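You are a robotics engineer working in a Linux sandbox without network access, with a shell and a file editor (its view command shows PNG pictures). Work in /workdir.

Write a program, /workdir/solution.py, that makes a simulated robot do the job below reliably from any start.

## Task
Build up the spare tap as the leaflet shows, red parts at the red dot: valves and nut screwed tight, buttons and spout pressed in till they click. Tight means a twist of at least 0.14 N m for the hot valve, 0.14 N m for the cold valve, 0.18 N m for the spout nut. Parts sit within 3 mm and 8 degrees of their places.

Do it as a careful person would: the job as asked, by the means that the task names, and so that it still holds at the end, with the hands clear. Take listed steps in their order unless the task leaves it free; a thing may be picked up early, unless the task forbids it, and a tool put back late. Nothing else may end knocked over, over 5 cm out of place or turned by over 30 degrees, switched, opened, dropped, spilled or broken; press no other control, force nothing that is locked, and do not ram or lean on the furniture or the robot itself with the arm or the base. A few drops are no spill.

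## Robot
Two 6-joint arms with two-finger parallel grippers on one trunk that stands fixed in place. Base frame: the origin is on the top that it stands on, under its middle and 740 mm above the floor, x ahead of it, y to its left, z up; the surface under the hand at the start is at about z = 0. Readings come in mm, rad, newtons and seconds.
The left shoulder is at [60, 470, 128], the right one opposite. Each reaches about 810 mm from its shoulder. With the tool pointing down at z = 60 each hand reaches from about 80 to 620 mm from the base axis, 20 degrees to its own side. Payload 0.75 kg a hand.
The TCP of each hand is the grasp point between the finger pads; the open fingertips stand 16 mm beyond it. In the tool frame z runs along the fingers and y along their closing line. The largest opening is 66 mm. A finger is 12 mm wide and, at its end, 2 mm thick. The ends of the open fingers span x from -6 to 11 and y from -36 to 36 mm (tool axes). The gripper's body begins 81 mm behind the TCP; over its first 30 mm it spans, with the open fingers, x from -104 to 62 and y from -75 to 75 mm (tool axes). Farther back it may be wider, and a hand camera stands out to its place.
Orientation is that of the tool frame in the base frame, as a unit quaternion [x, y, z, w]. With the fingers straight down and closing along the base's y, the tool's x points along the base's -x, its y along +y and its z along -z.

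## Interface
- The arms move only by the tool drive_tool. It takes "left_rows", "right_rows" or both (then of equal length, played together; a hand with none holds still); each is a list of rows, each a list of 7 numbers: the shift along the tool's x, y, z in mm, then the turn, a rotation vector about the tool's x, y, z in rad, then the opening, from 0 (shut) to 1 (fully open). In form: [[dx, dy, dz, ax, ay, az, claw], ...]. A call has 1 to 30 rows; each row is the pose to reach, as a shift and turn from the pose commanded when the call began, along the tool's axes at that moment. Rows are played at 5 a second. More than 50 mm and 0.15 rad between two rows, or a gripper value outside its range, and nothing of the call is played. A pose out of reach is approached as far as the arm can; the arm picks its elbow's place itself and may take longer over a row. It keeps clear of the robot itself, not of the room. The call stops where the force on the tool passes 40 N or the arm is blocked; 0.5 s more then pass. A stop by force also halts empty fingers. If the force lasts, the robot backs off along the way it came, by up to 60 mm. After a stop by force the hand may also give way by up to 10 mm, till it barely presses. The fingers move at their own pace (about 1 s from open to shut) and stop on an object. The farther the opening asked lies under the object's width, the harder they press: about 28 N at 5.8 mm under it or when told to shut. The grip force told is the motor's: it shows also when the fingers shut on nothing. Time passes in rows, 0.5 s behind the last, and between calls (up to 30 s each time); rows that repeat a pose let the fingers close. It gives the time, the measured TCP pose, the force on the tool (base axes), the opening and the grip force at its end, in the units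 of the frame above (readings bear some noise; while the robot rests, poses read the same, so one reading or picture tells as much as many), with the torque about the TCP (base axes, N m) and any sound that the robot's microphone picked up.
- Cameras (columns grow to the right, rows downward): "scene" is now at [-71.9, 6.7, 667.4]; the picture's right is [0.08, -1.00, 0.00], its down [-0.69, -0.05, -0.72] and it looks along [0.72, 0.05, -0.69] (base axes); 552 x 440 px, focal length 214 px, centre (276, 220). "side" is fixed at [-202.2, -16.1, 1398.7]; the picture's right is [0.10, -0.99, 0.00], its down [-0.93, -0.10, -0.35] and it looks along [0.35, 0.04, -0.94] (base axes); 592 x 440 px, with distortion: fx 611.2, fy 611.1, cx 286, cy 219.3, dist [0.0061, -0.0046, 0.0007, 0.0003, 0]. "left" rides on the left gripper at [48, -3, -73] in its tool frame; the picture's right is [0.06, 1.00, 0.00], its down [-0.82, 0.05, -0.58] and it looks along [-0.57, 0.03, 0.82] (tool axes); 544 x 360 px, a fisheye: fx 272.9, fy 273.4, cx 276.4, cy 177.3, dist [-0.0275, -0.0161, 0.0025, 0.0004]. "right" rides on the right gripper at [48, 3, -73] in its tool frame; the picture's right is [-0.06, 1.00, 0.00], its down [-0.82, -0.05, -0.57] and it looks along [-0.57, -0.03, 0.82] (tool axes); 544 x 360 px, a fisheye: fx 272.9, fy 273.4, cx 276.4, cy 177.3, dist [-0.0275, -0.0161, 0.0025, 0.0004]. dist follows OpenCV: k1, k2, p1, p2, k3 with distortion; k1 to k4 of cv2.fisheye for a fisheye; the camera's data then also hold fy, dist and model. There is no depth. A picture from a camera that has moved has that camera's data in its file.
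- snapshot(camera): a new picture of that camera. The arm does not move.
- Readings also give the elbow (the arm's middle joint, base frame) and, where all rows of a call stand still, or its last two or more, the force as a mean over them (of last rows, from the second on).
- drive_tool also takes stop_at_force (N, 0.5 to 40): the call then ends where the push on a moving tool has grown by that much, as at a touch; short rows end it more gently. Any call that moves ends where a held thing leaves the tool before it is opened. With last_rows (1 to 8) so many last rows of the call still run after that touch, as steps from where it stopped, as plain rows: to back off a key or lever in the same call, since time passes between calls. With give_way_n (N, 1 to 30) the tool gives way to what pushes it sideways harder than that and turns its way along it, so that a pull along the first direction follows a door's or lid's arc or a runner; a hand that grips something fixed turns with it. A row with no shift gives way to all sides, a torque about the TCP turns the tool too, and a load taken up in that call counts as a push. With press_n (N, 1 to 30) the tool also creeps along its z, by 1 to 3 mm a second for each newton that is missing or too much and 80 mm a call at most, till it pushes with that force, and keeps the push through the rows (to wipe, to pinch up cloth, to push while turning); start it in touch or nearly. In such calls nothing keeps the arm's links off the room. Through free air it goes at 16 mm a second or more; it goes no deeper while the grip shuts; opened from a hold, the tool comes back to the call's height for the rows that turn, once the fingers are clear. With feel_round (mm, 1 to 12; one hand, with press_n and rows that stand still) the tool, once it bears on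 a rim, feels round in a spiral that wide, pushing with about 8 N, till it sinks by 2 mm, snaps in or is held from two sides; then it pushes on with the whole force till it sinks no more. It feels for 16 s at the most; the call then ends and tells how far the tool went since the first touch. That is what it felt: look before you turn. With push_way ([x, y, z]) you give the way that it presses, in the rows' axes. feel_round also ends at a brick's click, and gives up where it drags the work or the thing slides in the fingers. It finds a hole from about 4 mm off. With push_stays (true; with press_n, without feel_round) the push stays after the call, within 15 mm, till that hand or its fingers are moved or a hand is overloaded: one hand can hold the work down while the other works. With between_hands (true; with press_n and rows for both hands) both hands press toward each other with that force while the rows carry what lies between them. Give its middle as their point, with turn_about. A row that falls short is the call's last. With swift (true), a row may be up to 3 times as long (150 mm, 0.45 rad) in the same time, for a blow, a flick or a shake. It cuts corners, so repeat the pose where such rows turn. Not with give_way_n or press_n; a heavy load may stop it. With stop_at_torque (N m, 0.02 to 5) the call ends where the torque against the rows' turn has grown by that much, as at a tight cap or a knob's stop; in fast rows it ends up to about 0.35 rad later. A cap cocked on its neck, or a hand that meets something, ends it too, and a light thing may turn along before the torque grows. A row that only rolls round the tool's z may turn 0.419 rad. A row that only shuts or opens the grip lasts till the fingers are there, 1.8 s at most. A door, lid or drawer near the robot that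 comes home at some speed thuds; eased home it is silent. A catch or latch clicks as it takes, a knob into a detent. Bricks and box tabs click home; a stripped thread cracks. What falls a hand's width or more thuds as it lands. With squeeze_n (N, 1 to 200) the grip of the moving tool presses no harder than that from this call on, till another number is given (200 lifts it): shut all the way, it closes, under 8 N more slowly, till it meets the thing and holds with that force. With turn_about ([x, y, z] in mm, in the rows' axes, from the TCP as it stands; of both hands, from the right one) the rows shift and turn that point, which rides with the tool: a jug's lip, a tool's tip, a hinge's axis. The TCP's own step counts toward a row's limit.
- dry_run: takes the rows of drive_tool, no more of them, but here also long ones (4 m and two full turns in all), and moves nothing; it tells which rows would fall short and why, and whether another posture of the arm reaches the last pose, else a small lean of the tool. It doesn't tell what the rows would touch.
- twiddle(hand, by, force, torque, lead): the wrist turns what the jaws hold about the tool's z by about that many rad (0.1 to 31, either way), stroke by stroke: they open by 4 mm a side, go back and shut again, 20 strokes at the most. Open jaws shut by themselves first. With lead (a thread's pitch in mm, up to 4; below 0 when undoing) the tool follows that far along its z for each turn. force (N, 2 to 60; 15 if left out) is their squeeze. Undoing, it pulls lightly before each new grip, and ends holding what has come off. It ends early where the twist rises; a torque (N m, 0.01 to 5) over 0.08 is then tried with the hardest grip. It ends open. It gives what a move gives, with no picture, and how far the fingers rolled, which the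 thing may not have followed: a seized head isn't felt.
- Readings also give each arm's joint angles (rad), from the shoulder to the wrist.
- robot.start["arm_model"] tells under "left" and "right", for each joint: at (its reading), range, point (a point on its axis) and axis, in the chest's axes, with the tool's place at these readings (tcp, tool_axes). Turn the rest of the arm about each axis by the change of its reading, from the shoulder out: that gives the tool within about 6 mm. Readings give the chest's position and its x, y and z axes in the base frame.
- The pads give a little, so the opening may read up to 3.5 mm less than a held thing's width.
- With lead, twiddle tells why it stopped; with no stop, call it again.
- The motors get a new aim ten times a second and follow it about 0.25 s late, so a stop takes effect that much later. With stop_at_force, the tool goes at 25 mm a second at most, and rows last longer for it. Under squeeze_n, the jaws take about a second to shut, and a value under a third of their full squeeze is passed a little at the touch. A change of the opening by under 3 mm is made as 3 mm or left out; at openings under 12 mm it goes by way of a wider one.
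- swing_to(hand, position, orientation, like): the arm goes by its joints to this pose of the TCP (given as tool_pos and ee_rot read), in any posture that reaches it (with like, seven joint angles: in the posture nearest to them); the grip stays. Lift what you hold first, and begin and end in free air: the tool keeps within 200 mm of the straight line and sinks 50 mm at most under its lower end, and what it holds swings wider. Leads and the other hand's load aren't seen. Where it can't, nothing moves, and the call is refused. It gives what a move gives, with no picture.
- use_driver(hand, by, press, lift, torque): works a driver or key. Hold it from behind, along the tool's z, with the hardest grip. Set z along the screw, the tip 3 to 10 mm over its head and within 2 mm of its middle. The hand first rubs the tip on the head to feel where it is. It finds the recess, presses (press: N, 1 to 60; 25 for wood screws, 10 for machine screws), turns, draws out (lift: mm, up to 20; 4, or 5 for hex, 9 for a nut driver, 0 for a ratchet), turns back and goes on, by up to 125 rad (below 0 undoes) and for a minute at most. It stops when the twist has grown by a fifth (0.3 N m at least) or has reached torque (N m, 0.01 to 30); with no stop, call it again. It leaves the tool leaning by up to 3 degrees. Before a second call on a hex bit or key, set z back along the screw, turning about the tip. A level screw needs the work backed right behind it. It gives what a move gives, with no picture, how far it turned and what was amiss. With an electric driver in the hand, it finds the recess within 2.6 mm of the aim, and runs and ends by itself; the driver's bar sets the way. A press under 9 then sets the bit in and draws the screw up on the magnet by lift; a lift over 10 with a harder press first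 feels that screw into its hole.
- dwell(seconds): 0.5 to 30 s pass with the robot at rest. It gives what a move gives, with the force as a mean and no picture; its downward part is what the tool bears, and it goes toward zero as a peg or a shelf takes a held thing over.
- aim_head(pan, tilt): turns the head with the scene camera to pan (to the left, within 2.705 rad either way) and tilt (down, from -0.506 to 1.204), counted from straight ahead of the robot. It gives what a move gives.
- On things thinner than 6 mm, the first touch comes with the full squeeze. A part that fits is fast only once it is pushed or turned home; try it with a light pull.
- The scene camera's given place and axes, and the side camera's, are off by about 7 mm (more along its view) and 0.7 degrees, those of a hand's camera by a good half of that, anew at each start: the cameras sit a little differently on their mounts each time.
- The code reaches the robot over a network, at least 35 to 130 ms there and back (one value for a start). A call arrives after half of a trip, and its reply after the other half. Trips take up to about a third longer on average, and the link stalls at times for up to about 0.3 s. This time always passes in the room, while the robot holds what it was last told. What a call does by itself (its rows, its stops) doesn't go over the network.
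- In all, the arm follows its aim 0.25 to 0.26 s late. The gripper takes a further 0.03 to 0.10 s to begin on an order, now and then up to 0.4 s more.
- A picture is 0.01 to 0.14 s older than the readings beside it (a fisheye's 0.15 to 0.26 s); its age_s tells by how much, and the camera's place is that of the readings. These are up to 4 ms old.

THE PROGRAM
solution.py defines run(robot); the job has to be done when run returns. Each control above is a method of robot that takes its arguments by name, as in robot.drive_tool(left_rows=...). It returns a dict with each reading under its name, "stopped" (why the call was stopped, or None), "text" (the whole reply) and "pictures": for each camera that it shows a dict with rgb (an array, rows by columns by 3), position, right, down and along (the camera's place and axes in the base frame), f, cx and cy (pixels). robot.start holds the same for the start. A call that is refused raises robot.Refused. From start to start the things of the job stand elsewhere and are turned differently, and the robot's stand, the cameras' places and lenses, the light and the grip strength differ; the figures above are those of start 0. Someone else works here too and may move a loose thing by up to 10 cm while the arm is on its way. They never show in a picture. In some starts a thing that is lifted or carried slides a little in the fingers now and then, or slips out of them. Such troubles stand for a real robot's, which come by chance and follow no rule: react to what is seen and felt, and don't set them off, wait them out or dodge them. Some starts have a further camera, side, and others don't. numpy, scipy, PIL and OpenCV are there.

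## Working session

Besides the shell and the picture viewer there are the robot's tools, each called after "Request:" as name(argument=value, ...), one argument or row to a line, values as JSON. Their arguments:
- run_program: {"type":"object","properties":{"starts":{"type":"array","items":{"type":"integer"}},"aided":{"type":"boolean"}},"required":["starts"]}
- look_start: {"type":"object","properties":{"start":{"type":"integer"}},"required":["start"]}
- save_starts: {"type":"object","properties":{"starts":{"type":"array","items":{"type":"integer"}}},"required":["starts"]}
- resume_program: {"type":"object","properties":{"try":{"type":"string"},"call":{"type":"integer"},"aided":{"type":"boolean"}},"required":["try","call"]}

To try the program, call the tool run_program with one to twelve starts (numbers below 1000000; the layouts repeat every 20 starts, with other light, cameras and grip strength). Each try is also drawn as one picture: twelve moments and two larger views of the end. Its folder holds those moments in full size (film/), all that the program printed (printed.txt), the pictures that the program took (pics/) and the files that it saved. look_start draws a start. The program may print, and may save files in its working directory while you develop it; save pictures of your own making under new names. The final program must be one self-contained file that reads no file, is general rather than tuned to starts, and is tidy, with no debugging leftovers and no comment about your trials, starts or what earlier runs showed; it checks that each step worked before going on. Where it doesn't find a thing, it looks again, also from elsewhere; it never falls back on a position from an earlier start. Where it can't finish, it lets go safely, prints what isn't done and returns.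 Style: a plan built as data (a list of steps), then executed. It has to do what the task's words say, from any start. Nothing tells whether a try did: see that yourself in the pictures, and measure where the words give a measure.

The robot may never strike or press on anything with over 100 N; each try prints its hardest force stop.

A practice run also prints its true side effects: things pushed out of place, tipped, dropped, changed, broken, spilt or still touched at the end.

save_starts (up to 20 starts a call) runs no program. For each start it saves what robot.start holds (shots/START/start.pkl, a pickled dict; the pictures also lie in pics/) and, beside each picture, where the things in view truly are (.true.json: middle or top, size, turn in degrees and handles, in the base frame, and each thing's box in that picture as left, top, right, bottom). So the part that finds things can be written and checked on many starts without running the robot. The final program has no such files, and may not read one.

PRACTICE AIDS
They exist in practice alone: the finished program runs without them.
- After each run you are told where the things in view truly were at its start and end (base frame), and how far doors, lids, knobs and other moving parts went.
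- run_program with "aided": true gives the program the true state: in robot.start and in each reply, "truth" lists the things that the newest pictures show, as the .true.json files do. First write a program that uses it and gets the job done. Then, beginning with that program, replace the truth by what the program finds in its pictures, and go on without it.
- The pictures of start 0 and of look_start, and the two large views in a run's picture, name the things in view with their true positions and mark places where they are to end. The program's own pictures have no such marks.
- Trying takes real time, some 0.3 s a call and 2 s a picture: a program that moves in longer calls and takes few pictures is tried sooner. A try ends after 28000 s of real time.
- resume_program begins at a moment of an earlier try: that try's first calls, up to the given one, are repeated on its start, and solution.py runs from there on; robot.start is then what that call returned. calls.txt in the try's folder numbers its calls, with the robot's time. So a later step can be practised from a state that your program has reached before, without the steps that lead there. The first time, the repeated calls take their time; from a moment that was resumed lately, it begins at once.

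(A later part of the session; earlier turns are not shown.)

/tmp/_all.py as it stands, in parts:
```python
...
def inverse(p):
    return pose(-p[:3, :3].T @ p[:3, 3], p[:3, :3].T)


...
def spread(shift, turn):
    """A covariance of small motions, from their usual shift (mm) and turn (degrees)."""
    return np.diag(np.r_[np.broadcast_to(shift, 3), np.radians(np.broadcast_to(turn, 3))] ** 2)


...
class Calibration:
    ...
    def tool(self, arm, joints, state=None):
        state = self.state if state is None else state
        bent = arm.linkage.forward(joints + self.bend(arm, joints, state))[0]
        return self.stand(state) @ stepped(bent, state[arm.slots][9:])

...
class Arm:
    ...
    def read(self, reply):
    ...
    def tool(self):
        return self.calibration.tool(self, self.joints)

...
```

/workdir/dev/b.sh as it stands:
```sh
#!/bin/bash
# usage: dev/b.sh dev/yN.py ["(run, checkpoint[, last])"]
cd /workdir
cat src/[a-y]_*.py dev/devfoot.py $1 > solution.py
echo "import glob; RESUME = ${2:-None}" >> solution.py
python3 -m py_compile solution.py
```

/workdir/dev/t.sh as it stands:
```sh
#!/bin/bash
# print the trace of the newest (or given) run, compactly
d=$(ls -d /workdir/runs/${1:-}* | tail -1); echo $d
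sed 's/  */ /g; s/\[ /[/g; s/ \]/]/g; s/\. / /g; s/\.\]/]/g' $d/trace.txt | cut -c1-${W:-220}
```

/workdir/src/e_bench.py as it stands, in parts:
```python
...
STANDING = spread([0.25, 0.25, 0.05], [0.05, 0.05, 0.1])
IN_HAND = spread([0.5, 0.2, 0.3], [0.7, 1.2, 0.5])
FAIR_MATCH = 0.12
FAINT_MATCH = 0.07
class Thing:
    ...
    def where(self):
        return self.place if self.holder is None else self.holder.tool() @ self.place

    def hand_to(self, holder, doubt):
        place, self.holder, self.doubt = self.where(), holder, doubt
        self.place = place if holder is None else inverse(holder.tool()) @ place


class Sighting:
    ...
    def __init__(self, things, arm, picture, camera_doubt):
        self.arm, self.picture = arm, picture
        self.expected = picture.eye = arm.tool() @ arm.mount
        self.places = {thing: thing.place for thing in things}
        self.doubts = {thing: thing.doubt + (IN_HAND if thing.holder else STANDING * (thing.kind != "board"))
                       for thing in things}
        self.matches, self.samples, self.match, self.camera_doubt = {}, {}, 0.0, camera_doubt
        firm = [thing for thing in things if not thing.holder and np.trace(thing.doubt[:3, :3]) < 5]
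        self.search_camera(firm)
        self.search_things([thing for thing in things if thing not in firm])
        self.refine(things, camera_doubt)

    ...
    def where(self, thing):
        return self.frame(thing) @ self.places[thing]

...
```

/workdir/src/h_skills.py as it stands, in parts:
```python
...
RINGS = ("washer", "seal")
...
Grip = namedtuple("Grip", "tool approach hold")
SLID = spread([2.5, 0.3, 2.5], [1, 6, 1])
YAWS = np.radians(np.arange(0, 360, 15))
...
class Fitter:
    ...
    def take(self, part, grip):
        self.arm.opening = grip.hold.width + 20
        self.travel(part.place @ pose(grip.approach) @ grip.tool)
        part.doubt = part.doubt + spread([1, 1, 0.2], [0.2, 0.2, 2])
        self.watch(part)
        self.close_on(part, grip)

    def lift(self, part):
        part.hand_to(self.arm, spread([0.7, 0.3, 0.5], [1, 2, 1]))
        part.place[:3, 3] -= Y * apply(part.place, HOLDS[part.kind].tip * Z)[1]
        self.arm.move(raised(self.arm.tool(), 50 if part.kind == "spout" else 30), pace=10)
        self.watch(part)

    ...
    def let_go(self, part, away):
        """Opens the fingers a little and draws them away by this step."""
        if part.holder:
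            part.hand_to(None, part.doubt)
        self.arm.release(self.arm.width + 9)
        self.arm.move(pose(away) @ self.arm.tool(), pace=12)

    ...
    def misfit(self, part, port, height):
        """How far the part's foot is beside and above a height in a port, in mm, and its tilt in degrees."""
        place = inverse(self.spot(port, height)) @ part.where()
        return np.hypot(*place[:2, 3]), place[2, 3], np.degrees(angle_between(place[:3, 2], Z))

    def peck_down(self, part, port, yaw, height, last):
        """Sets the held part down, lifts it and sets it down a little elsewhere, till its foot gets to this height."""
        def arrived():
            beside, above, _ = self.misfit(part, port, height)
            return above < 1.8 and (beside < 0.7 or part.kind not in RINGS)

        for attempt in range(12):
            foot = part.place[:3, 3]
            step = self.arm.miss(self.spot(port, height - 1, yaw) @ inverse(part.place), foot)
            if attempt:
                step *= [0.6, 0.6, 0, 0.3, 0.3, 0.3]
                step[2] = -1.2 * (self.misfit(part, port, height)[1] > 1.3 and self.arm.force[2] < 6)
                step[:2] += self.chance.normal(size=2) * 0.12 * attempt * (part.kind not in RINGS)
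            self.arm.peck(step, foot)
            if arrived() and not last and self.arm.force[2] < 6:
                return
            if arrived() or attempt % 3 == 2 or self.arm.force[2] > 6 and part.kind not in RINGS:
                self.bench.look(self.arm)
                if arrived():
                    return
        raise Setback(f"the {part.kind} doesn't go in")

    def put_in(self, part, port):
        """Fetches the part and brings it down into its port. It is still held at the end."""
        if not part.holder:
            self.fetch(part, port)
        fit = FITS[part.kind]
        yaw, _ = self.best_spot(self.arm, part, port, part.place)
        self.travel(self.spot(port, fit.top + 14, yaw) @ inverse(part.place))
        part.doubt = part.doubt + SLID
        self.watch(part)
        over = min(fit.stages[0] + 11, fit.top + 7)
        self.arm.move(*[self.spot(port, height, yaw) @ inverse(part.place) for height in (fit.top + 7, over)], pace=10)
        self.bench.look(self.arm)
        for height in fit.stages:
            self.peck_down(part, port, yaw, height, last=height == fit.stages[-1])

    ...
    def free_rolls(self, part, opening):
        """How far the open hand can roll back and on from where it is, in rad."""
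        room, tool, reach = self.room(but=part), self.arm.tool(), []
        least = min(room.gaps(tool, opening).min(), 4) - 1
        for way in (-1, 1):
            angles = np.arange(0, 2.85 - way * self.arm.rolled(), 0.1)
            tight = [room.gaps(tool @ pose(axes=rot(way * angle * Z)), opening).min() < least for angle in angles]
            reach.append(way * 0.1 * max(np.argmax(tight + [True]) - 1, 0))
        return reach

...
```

View /workdir/v/a.png

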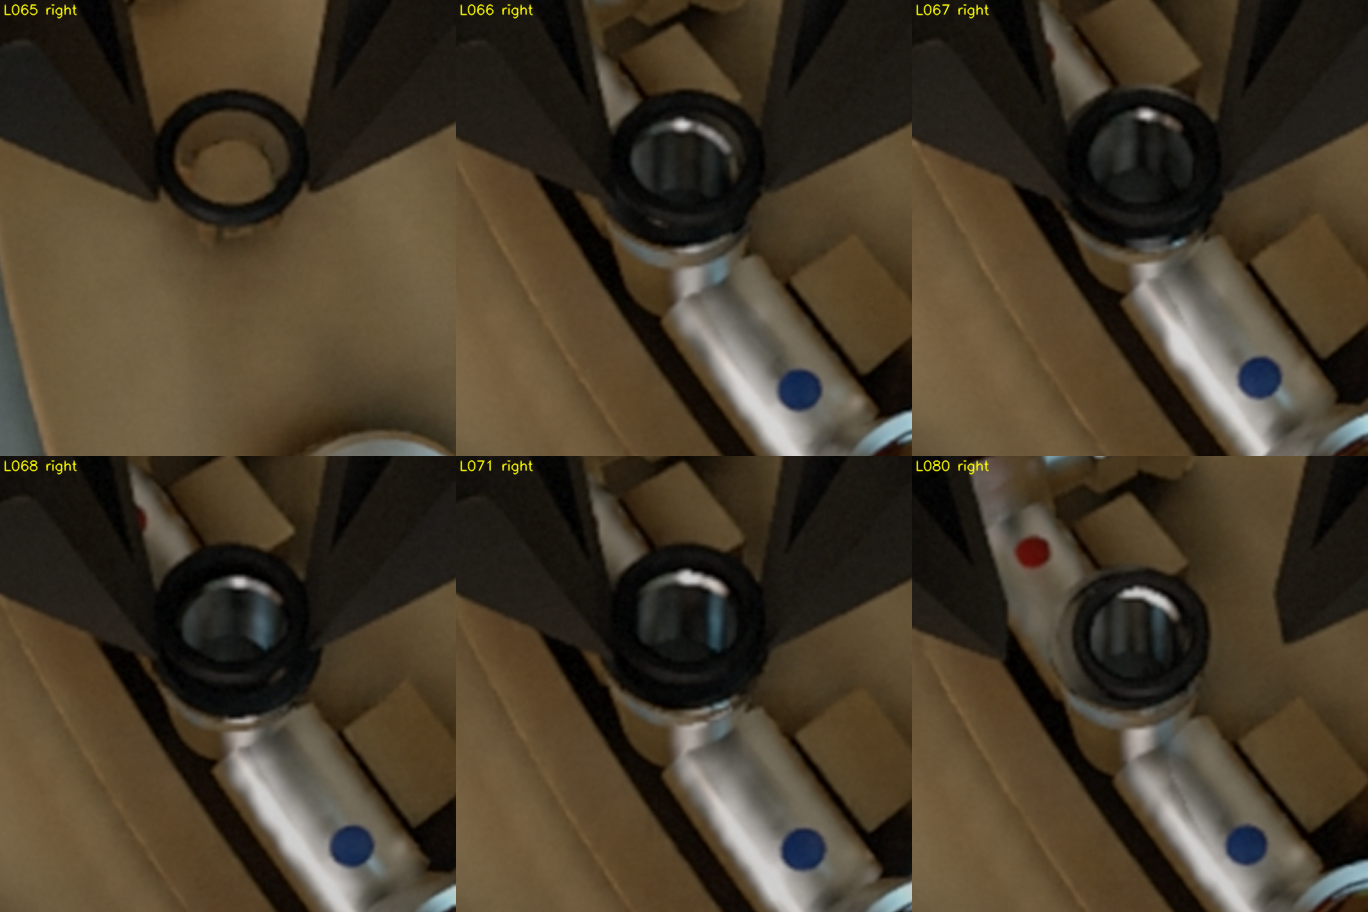

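View /workdir/v/b.png

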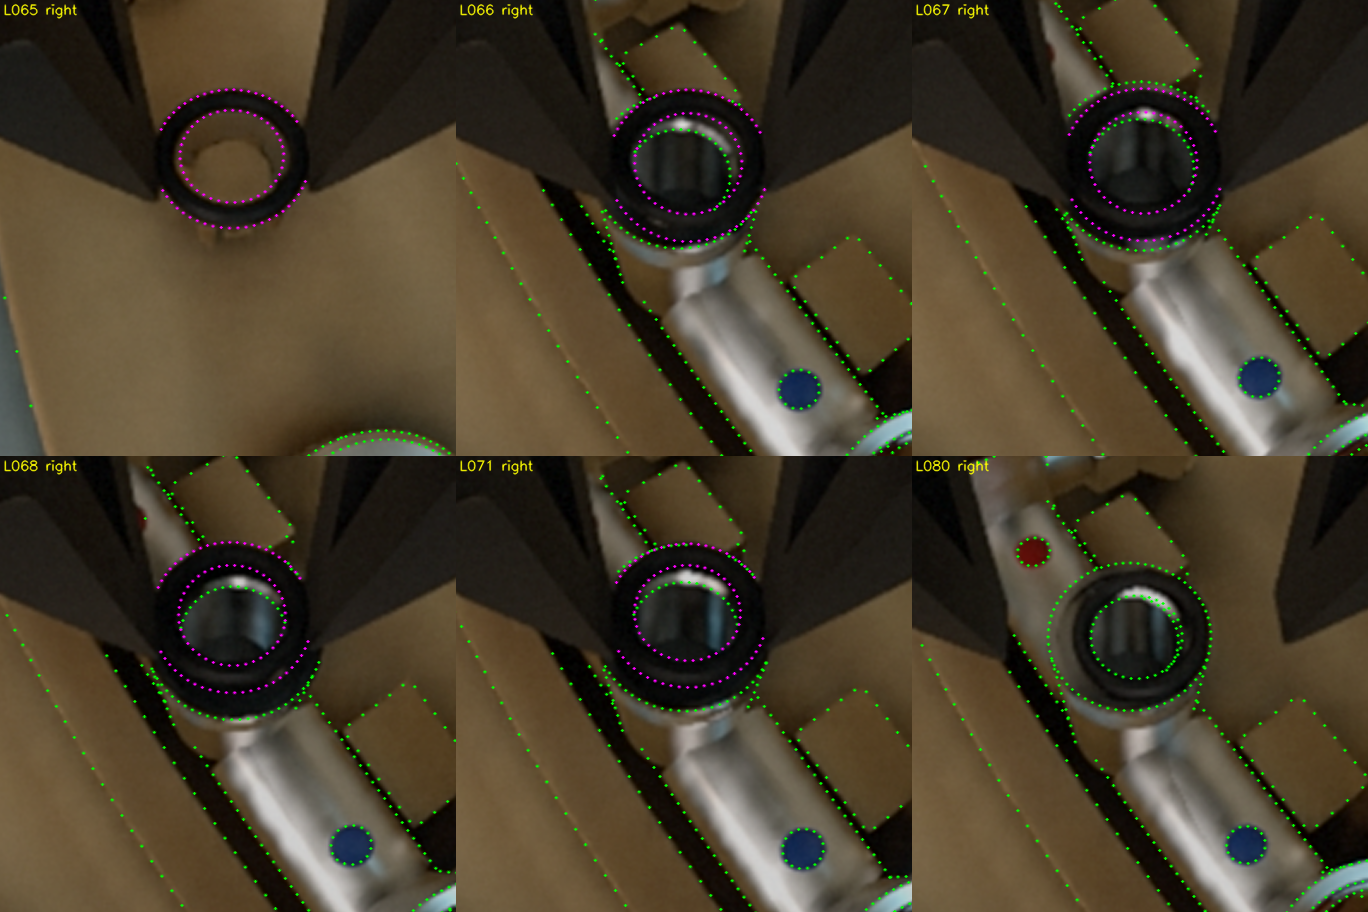

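```bash
cd /workdir && python3 - <<'E'
import re
p='src/e_bench.py'; s=open(p).read()
s=s.replace('''IN_HAND = spread([0.5, 0.2, 0.3], [0.7, 1.2, 0.5])
''','''IN_HAND = spread([0.15, 0.15, 0.4], [0.7, 1.2, 0.5])
PADS = np.array([2.4, 0, 12])
''')
s=s.replace('''    def hand_to(self, holder, doubt):
        place, self.holder, self.doubt = self.where(), holder, doubt
        self.place = place if holder is None else inverse(holder.tool()) @ place
''','''    def hand_to(self, holder):
        place, self.holder = self.where(), holder
        self.place = place if holder is None else inverse(holder.tool()) @ place
        self.doubt = self.loosened(spread([0.6, 0.3, 0.5], [1, 2, 1]), 0)

    def loosened(self, play, kept=1):
        """Its doubt with some play added: about its foot where it stands, and about the pads where it is held."""
        carry = np.eye(6)
        if self.holder:
            carry[:3, 3:] = np.cross(np.eye(3), self.place[:3, 3] - PADS).T
        return kept * self.doubt + carry @ play @ carry.T
''')
s=s.replace('''        self.doubts = {thing: thing.doubt + (IN_HAND if thing.holder else STANDING * (thing.kind != "board"))
                       for thing in things}
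''','''        self.doubts = {thing: thing.loosened(IN_HAND if thing.holder else STANDING * (thing.kind != "board"))
                       for thing in things}
''')
open(p,'w').write(s)
p='src/h_skills.py'; s=open(p).read()
s=s.replace("SLID = spread([2.5, 0.3, 2.5], [1, 6, 1])","SLID = spread([0.3, 0.1, 2.5], [1, 6, 1])")
s=s.replace("part.hand_to(self.arm, spread([0.7, 0.3, 0.5], [1, 2, 1]))","part.hand_to(self.arm)")
s=s.replace("part.hand_to(None, part.doubt)","part.hand_to(None)")
s=s.replace("part.doubt = part.doubt + SLID","part.doubt = part.loosened(SLID)")
s=s.replace("part.doubt = part.doubt + spread([1, 1, 0.2], [0.2, 0.2, 2])","part.doubt = part.loosened(spread([1, 1, 0.2], [0.2, 0.2, 2]))")
s=s.replace('''                step[2] = -1.2 * (self.misfit(part, port, height)[1] > 1.3 and self.arm.force[2] < 6)
''','''                high = self.misfit(part, port, height)[1] > 1.3
                step[2] = max(self.arm.force[2] - 9, 0) / 4 - 1.2 * (high and self.arm.force[2] < 6)
''')
s=s.replace('''            return above < 1.8 and (beside < 0.7 or part.kind not in RINGS)
''','''            if part.kind in RINGS:
                return beside < 0.7 and (above < 1.8 or above < 4 and self.arm.force[2] > 6)
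            return above < 1.8
''')
open(p,'w').write(s)
E
grep checkpoint runs/043*/trace.txt; dev/b.sh dev/y1.py "(43, 6, 8)"; ls runs | tail -3
```

```text
checkpoint 5 after call 168
checkpoint 6 after call 230
checkpoint 6_0 after call 268
checkpoint 6_1 after call 290
checkpoint 6_2 after call 298
checkpoint 6_3 after call 304
041_start0
042_start0
043_start0
```

Request:
resume_program(
  try="043_start0",
  call=230,
  aided=true,
)

```text
start 0: the program ran to its end; ended at 511 s after 118 calls; force stops 0; side effects: none; picture: runs/044_start0/film.png
truly, at the start (base frame, mm): valve jumper middle [223.0, 140.0, 42.0], turned -90.0 degrees; fibre washer middle [223.0, 80.0, 35.0], turned -90.0 degrees; valve shroud middle [368.0, 145.0, 41.0], turned -90.0 degrees; cross head middle [338.0, 240.0, 33.0], turned -110.0 degrees; valve jumper middle [223.0, -180.0, 42.0], turned -90.0 degrees; fibre washer middle [223.0, -120.0, 35.0], turned -90.0 degrees; valve shroud middle [368.0, -185.0, 41.0], turned -90.0 degrees; cross head middle [338.0, -280.0, 33.0], turned -70.0 degrees; spout seal middle [223.0, 15.0, 36.0], turned -90.0 degrees; hot valve middle [298.0, 155.0, 60.0], turned -90.0 degrees; index button middle [253.0, 225.0, 30.0], turned -90.0 degrees; cold valve middle [298.0, -195.0, 60.0], turned -90.0 degrees; index button middle [253.0, -265.0, 30.0], turned -90.0 degrees; spout nut middle [223.0, -55.0, 33.0], turned -90.0 degrees; swan neck spout middle [425.0, -205.0, 117.0], turned 180.0 degrees; mixer body middle [350.0, -20.0, 56.0], turned -90.0 degrees
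truly, at the end (base frame, mm): fibre washer middle [323.0, 55.0, 81.0], turned -83.0 degrees; valve shroud middle [368.0, 145.0, 41.0], turned -90.0 degrees; cross head middle [338.0, 240.0, 33.0], turned -110.0 degrees; valve jumper middle [323.0, -95.0, 78.0], turned -90.0 degrees; fibre washer middle [322.0, -96.0, 81.0], turned -91.0 degrees; valve shroud middle [368.0, -185.0, 41.0], turned -90.0 degrees; cross head middle [338.0, -280.0, 33.0], turned -70.0 degrees; spout seal middle [323.0, -21.0, 88.0], turned -112.0 degrees; hot valve middle [324.0, 54.0, 106.0], turned -83.0 degrees; index button middle [253.0, 225.0, 30.0], turned -90.0 degrees; cold valve middle [322.0, -96.0, 106.0], turned -72.0 degrees; index button middle [253.0, -265.0, 30.0], turned -90.0 degrees; spout nut middle [323.0, -21.0, 84.0], turned -142.0 degrees; swan neck spout middle [424.0, -205.0, 117.0], turned -179.0 degrees; mixer body middle [350.0, -21.0, 56.0], turned -90.0 degrees; mixer board middle [313.0, -20.0, 30.0], turned -90.0 degrees
done 348 87
wall 404 cpu 12
```

```bash
cd /workdir && dev/t.sh 044 | cut -c1-170 | grep -v 'jaws' | head -120
```

```text
/workdir/runs/044_start0
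checkpoint 6 after call 230
STEP 6 seal onto the middle port
 travel r c232 to[-89.4 37.4 55.4] yaw75 miss[1.9 1.7 10.2] elbow1.19
 L63 r c233 m0.29 corr[0.9 -0.5 0.3] F[0.5 -0.3 1.3] cpu0.3 | seal m0.31/86 at[-90.3 34.9 9.9] tilt[0 -0] yaw-0 true[-90 35 10.2] -90.0 0
 L64 r c235 m0.30 corr[0 0.2 -0.3] F[-0.2 0.8 0.6] cpu0.3 | seal m0.27/108 at[-90.3 34.9 9.9] tilt[0 -0.1] yaw-0 true[-90 35 10.2] -90.0 0
 trim True c238 miss[-0 -0 -0.1]
 L65 r c241 m0.29 corr[-0.1 -0 -0.4] F[-0.2 0.6 -2.4] cpu0.2 | seal m0.32/87 at[-91.9 32.1 28.1] tilt[0.8 3.1] yaw-0 hand[3.6 -0 15.2] true[-92 32 28.2] -90.0 8
 travel r c242 to[11.9 2.5 93.6] yaw60 miss[0.7 2 11.1] elbow1.05
 L66 r c243 m0.28 corr[0.3 0.4 0.7] F[3.1 4 0.3] cpu0.3 | seal m0.19/87 at[9.3 -2.6 68.6] tilt[2.2 3.3] yaw-16 hand[3.9 -0 14.5] true[9 -2 67.2] -106.0 6
 L67 r c245 m0.29 corr[-0.1 0.1 -0.1] F[1.8 2.6 4.5] cpu0.3 | seal m0.15/88 at[9.5 -1.8 65.4] tilt[0.5 0.2] yaw-15 hand[3.9 0 14.8] true[10 -2 64.2] -105.0 3
 peck c246 step[0.6 1.4 -1.1] -> [10.3 0.2 65.8] F[1.5 2.7 0.5]
 L68 r c247 m0.31 corr[-0.2 -0.1 -0] F[1.5 2.7 0.5] cpu0.3 | seal m0.22/87 at[10.1 0.2 65.6] tilt[0.2 -0.1] yaw-15 hand[3.8 0 14.9] true[10 0 64.2] -105.0 2
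 L69 r c250 m0.27 corr[-0.1 0.1 -0] F[-0.5 -0.4 -0.8] cpu0.3 | seal m0.20/86 at[10.3 0.7 62.8] tilt[0 -0.1] yaw-15 true[10 0 63.2] -105.0 0
checkpoint 7 after call 250
STEP 7 spout nut screwed tight
 travel r c251 to[-89.4 -34.1 51] yaw60 miss[2.1 0.4 5.3] elbow1.58
 L70 r c252 m0.26 corr[0.8 0.2 0.7] F[0.2 0.7 1.1] cpu0.3 | nut m0.30/237 at[-90.1 -35 0.3] tilt[0.1 -0] yaw0 true[-90 -35 -0.2] -90.0 0
 L71 r c254 m0.30 corr[-0.3 -0.1 -0.7] F[0.2 0.3 0.9] cpu0.2 | nut m0.30/286 at[-90.2 -35 0.5] tilt[0.2 -0] yaw-0 true[-90 -35 -0.2] -90.0 0
 trim True c257 miss[-0.6 -0.6 -0.8]
 L72 r c260 m0.26 corr[0.2 0 -0] F[0.2 1.1 -2.5] cpu0.3 | nut m0.30/281 at[-89.7 -38.5 24.9] tilt[-0.1 0.6] yaw0 hand[2.4 -0.1 21.7] true[-90 -38 23.8] -90.0 1
 travel r c261 to[9.3 2.2 101.9] yaw105 miss[-0.5 1.7 4.6] elbow0.99
 L73 r c262 m0.26 corr[-0.1 0.1 0.3] F[-1.8 -1.3 0.6] cpu0.3 | nut m0.28/280 at[10.2 -2.3 76.4] tilt[0.7 0.7] yaw45 hand[2.4 0 21.3] true[11 -2 74.8] -45.0 1
 L74 r c264 m0.24 corr[0.1 0.1 -0.1] F[2.3 3.7 -0.4] cpu0.3 | nut m0.30/285 at[11 -0.4 65.7] tilt[0.5 -0.2] yaw45 hand[2.2 0.1 21.4] true[11 0 63.8] -45.0 0
 peck c265 step[-1 -0.3 -8] -> [9.4 -0.9 59] F[2.7 3.6 3.1]
 L75 r c266 m0.23 corr[0.3 0 0] F[2.7 3.6 3.1] cpu0.3 | nut m0.30/284 at[9.6 -0.8 58.9] tilt[0.4 0.1] yaw45 hand[2.2 0.1 21.4] true[10 -1 56.8] -45.0 0
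 roll 0.500 q-0.336 twist 0.01 w35.4 F[4.9 5.1 1.7]
 roll -2.500 q-2.832 twist -0.04 w47.3 F[-0.4 -0.7 -0.7]
 L76 r c270 m0.26 corr[0.5 0.3 -0] F[-0.4 -0.7 -0.7] cpu0.3 | nut m0.29/277 at[10 -0.3 58.5] tilt[0 -0.1] yaw16 true[10 -1 56.8] -74.0 0
 trim True c273 miss[-0.2 0.1 -0.1]
 roll 1.000 q-1.862 twist 0.04 w35.4 F[1.7 3.1 -2.9]
 roll -0.900 q-2.758 twist 0.01 w47.3 F[-1.8 -2.5 -0.8]
 L77 r c278 m0.27 corr[0.1 0.2 0.1] F[-1.8 -2.5 -0.8] cpu0.3 | nut m0.31/281 at[9.9 -0.3 58.1] tilt[0 -0.1] yaw-40 true[10 -1 56.8] -129.0 0
 trim True c279 miss[-0 -0 0.5]
 roll 0.900 q-1.869 twist 0.05 w35.0 F[-0.6 2.2 0.2]
 roll -0.900 q-2.762 twist -0.02 w47.3 F[0.2 0.6 0.3]
 L78 r c284 m0.26 corr[0.2 -0.1 0.1] F[0.2 0.6 0.3] cpu0.3 | nut m0.32/282 at[9.7 -0.3 58] tilt[-0 -0.1] yaw-91 true[9 -1 56.8] -179.0 0
 trim True c285 miss[0 -0.1 0.8]
 roll 1.000 q-1.781 twist 0.09 w35.0 F[3.2 4.7 -0.8]
 roll -1.000 q-2.775 twist -0.01 w46.9 F[0.3 -0.3 -0.6]
 L79 r c290 m0.26 corr[-0.1 -0.3 0.1] F[0.3 -0.3 -0.6] cpu0.3 | nut m0.31/283 at[9.6 -0.3 57.6] tilt[-0 -0.1] yaw-148 true[10 0 56.8] 125.0 0
 trim True c291 miss[-0.2 0.3 -0.6]
 roll 5.600 q2.812 twist 0.01 w35.4 F[-0.6 -2.4 0.5]
 roll -5.600 q-2.783 twist -0.02 w47.6 F[0.8 1.9 1.3]
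 L80 r c296 m0.27 corr[0.1 -0.3 0.2] F[0.8 1.9 1.3] cpu0.3 | nut m0.32/278 at[9.7 -0.3 56.4] tilt[-0 -0.2] yaw-108 true[10 0 54.8] 165.0 0
 trim True c297 miss[0.4 0 -0.3]
 roll 0.900 q-1.897 twist 0.06 w35.4 F[1.3 2.7 2.4]
 roll -0.900 q-2.792 twist 0.01 w47.3 F[-0.8 -1.2 0.3]
 L81 r c302 m0.27 corr[0.2 0.6 -0] F[-0.8 -1.2 0.3] cpu0.3 | nut m0.30/281 at[9.7 -0.4 56.4] tilt[-0.1 -0.1] yaw-160 true[9 0 54.8] 114.0 0
 trim True c302 miss[0.3 -0.5 -0.2]
 roll 5.600 q2.794 twist 0.06 w35.0 F[0.6 0.5 0.3]
 roll -5.600 q-2.807 twist 0.04 w46.9 F[1.1 2.2 0.7]
 L82 r c307 m0.26 corr[0.1 -0 0.1] F[1.1 2.2 0.7] cpu0.3 | nut m0.30/280 at[9.8 -0.4 54.9] tilt[-0 -0.2] yaw-120 true[10 0 53.8] 154.0 0
 trim True c309 miss[-0 -0.6 -0.2]
 roll 5.600 q2.786 twist 0.08 w35.4 F[-1.5 -2.4 -0.2]
 roll -5.600 q-2.812 twist 0.01 w47.3 F[-0.4 -1.8 -0.2]
 L83 r c314 m0.26 corr[0.3 -0.1 0.1] F[-0.4 -1.8 -0.2] cpu0.3 | nut m0.30/283 at[9.7 -0.4 53.5] tilt[-0.1 -0.2] yaw-81 true[10 0 51.8] -166.0 0
 trim True c314 miss[-0.4 0.5 0.9]
 roll 5.600 q2.780 twist 0.04 w35.0 F[0.5 -0.3 1.1]
 roll -5.600 q-2.814 twist -0.00 w46.9 F[-0.6 -0.4 -0.7]
 L84 r c319 m0.25 corr[0.5 0.3 0] F[-0.6 -0.4 -0.7] cpu0.3 | nut m0.29/285 at[9.7 -0.4 52.5] tilt[-0.1 -0.1] yaw-42 true[9 -1 50.8] -115.0 0
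 trim True c321 miss[-0.3 -0.6 -0.8]
 [323 drive_tool] stopped in row 3 (right hand): the torque grew by the amount asked; the commanded pose is now the measured one
 roll 5.600 q-2.721 twist -0.03 w35.4 F[-1.1 -1 4]
 roll -0.100 q-2.823 twist -0.01 w47.3 F[-0.1 -1.5 -1.5]
 L85 r c326 m0.26 corr[-0.3 -0.4 -0.2] F[-0.1 -1.5 -1.5] cpu0.3 | nut m0.29/283 at[9.6 -0.4 52.8] tilt[-0 -0.2] yaw-48 true[9 -1 50.8] -105.0 0
 trim True c327 miss[-0.2 -0.4 0.1]
 roll 0.048 q-2.787 twist 0.05 w35.0 F[0.8 1.2 -3.9]
 roll 0.046 q-2.741 twist 0.03 w35.0 F[0.4 1 -4.3]
 roll 0.049 q-2.694 twist 0.02 w35.0 F[0.7 0.5 -3.3]
 roll 0.049 q-2.644 twist 0.03 w35.0 F[-0.3 -0.5 -4.3]
 roll 0.049 q-2.594 twist 0.02 w35.0 F[0.4 1.1 -5]
 roll 0.049 q-2.548 twist 0.03 w35.0 F[0.2 1.3 -4.9]
 roll 0.048 q-2.496 twist 0.01 w35.0 F[0.9 0.7 -4.5]
 roll 0.051 q-2.445 twist 0.03 w35.0 F[-0.9 -1 -5.3]
 roll 0.048 q-2.403 twist 0.03 w35.0 F[1.5 2.8 -3.2]
 roll 0.047 q-2.354 twist 0.04 w35.0 F[1.5 1.2 -3.4]
 roll 0.046 q-2.305 twist 0.09 w35.0 F[0.4 1.4 -1.6]
 roll 0.040 q-2.268 twist 0.07 w35.0 F[0 1.4 -5.8]
 roll 0.042 q-2.222 twist 0.04 w35.0 F[1.3 1.3 -4]
 roll 0.047 q-2.186 twist 0.10 w35.0 F[0.6 1.6 -0.7]
 roll 0.038 q-2.179 twist 0.38 w35.0 F[-0.2 -0.3 -1]
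 L86 r c346 m0.24 corr[-0.4 0.4 -0.1] F[0.2 0.5 -1.6] cpu0.3 | nut m0.29/226 at[10.3 -0.7 53.6] tilt[-0.2 0.1] yaw-48 true[10 -1 50.8] -142.0 0
checkpoint 8 after call 346
 travel r c348 to[-111.9 -318.1 206.9] yaw40 miss[0.4 2.5 1.5] elbow2.09
```

```bash
cd /workdir && sed -i 's/least = min(room.gaps(tool, opening).min(), 4) - 1/least = min(room.gaps(tool, opening).min(), 6) - 3/' src/h_skills.py && dev/b.sh dev/y1.py "(44, 8)"
```

```text
(no output)
```

Request:
resume_program(
  try="044_start0",
  call=346,
  aided=true,
)

```text
start 0: the program ran to its end; ended at 889 s after 271 calls; force stops 0; side effects: none; picture: runs/045_start0/film.png
truly, at the start (base frame, mm): valve jumper middle [223.0, 140.0, 42.0], turned -90.0 degrees; fibre washer middle [223.0, 80.0, 35.0], turned -90.0 degrees; valve shroud middle [368.0, 145.0, 41.0], turned -90.0 degrees; cross head middle [338.0, 240.0, 33.0], turned -110.0 degrees; valve jumper middle [223.0, -180.0, 42.0], turned -90.0 degrees; fibre washer middle [223.0, -120.0, 35.0], turned -90.0 degrees; valve shroud middle [368.0, -185.0, 41.0], turned -90.0 degrees; cross head middle [338.0, -280.0, 33.0], turned -70.0 degrees; spout seal middle [223.0, 15.0, 36.0], turned -90.0 degrees; hot valve middle [298.0, 155.0, 60.0], turned -90.0 degrees; index button middle [253.0, 225.0, 30.0], turned -90.0 degrees; cold valve middle [298.0, -195.0, 60.0], turned -90.0 degrees; index button middle [253.0, -265.0, 30.0], turned -90.0 degrees; spout nut middle [223.0, -55.0, 33.0], turned -90.0 degrees; swan neck spout middle [425.0, -205.0, 117.0], turned 180.0 degrees; mixer body middle [350.0, -20.0, 56.0], turned -90.0 degrees
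truly, at the end (base frame, mm): valve shroud middle [323.0, 53.0, 99.0], turned -136.0 degrees; cross head middle [323.0, 54.0, 125.0], turned -88.0 degrees; valve shroud middle [322.0, -96.0, 99.0], turned 126.0 degrees; cross head middle [322.0, -96.0, 125.0], turned -3.0 degrees; spout seal middle [323.0, -21.0, 88.0], turned -112.0 degrees; hot valve middle [323.0, 54.0, 106.0], turned -83.0 degrees; index button middle [323.0, 54.0, 141.0], turned -138.0 degrees; cold valve middle [323.0, -96.0, 106.0], turned -72.0 degrees; index button middle [323.0, -96.0, 141.0], turned -91.0 degrees; spout nut middle [323.0, -21.0, 84.0], turned -142.0 degrees; swan neck spout middle [347.0, 34.0, 152.0], turned 157.0 degrees; mixer body middle [350.0, -21.0, 56.0], turned -90.0 degrees; mixer board middle [313.0, -20.0, 30.0], turned -90.0 degrees; mixer leaflet middle [576.0, 242.0, 133.0], turned -90.0 degrees
step 11 call 476 setback the head doesn't go in
step 13 call 543 setback the button isn't where it was
step 14 call 614 setback the spout isn't where it was
TRUTH [('swan neck spout', array([ 34.,  54., 128.]), 157.0, 3)]
wall 985 cpu 37
```

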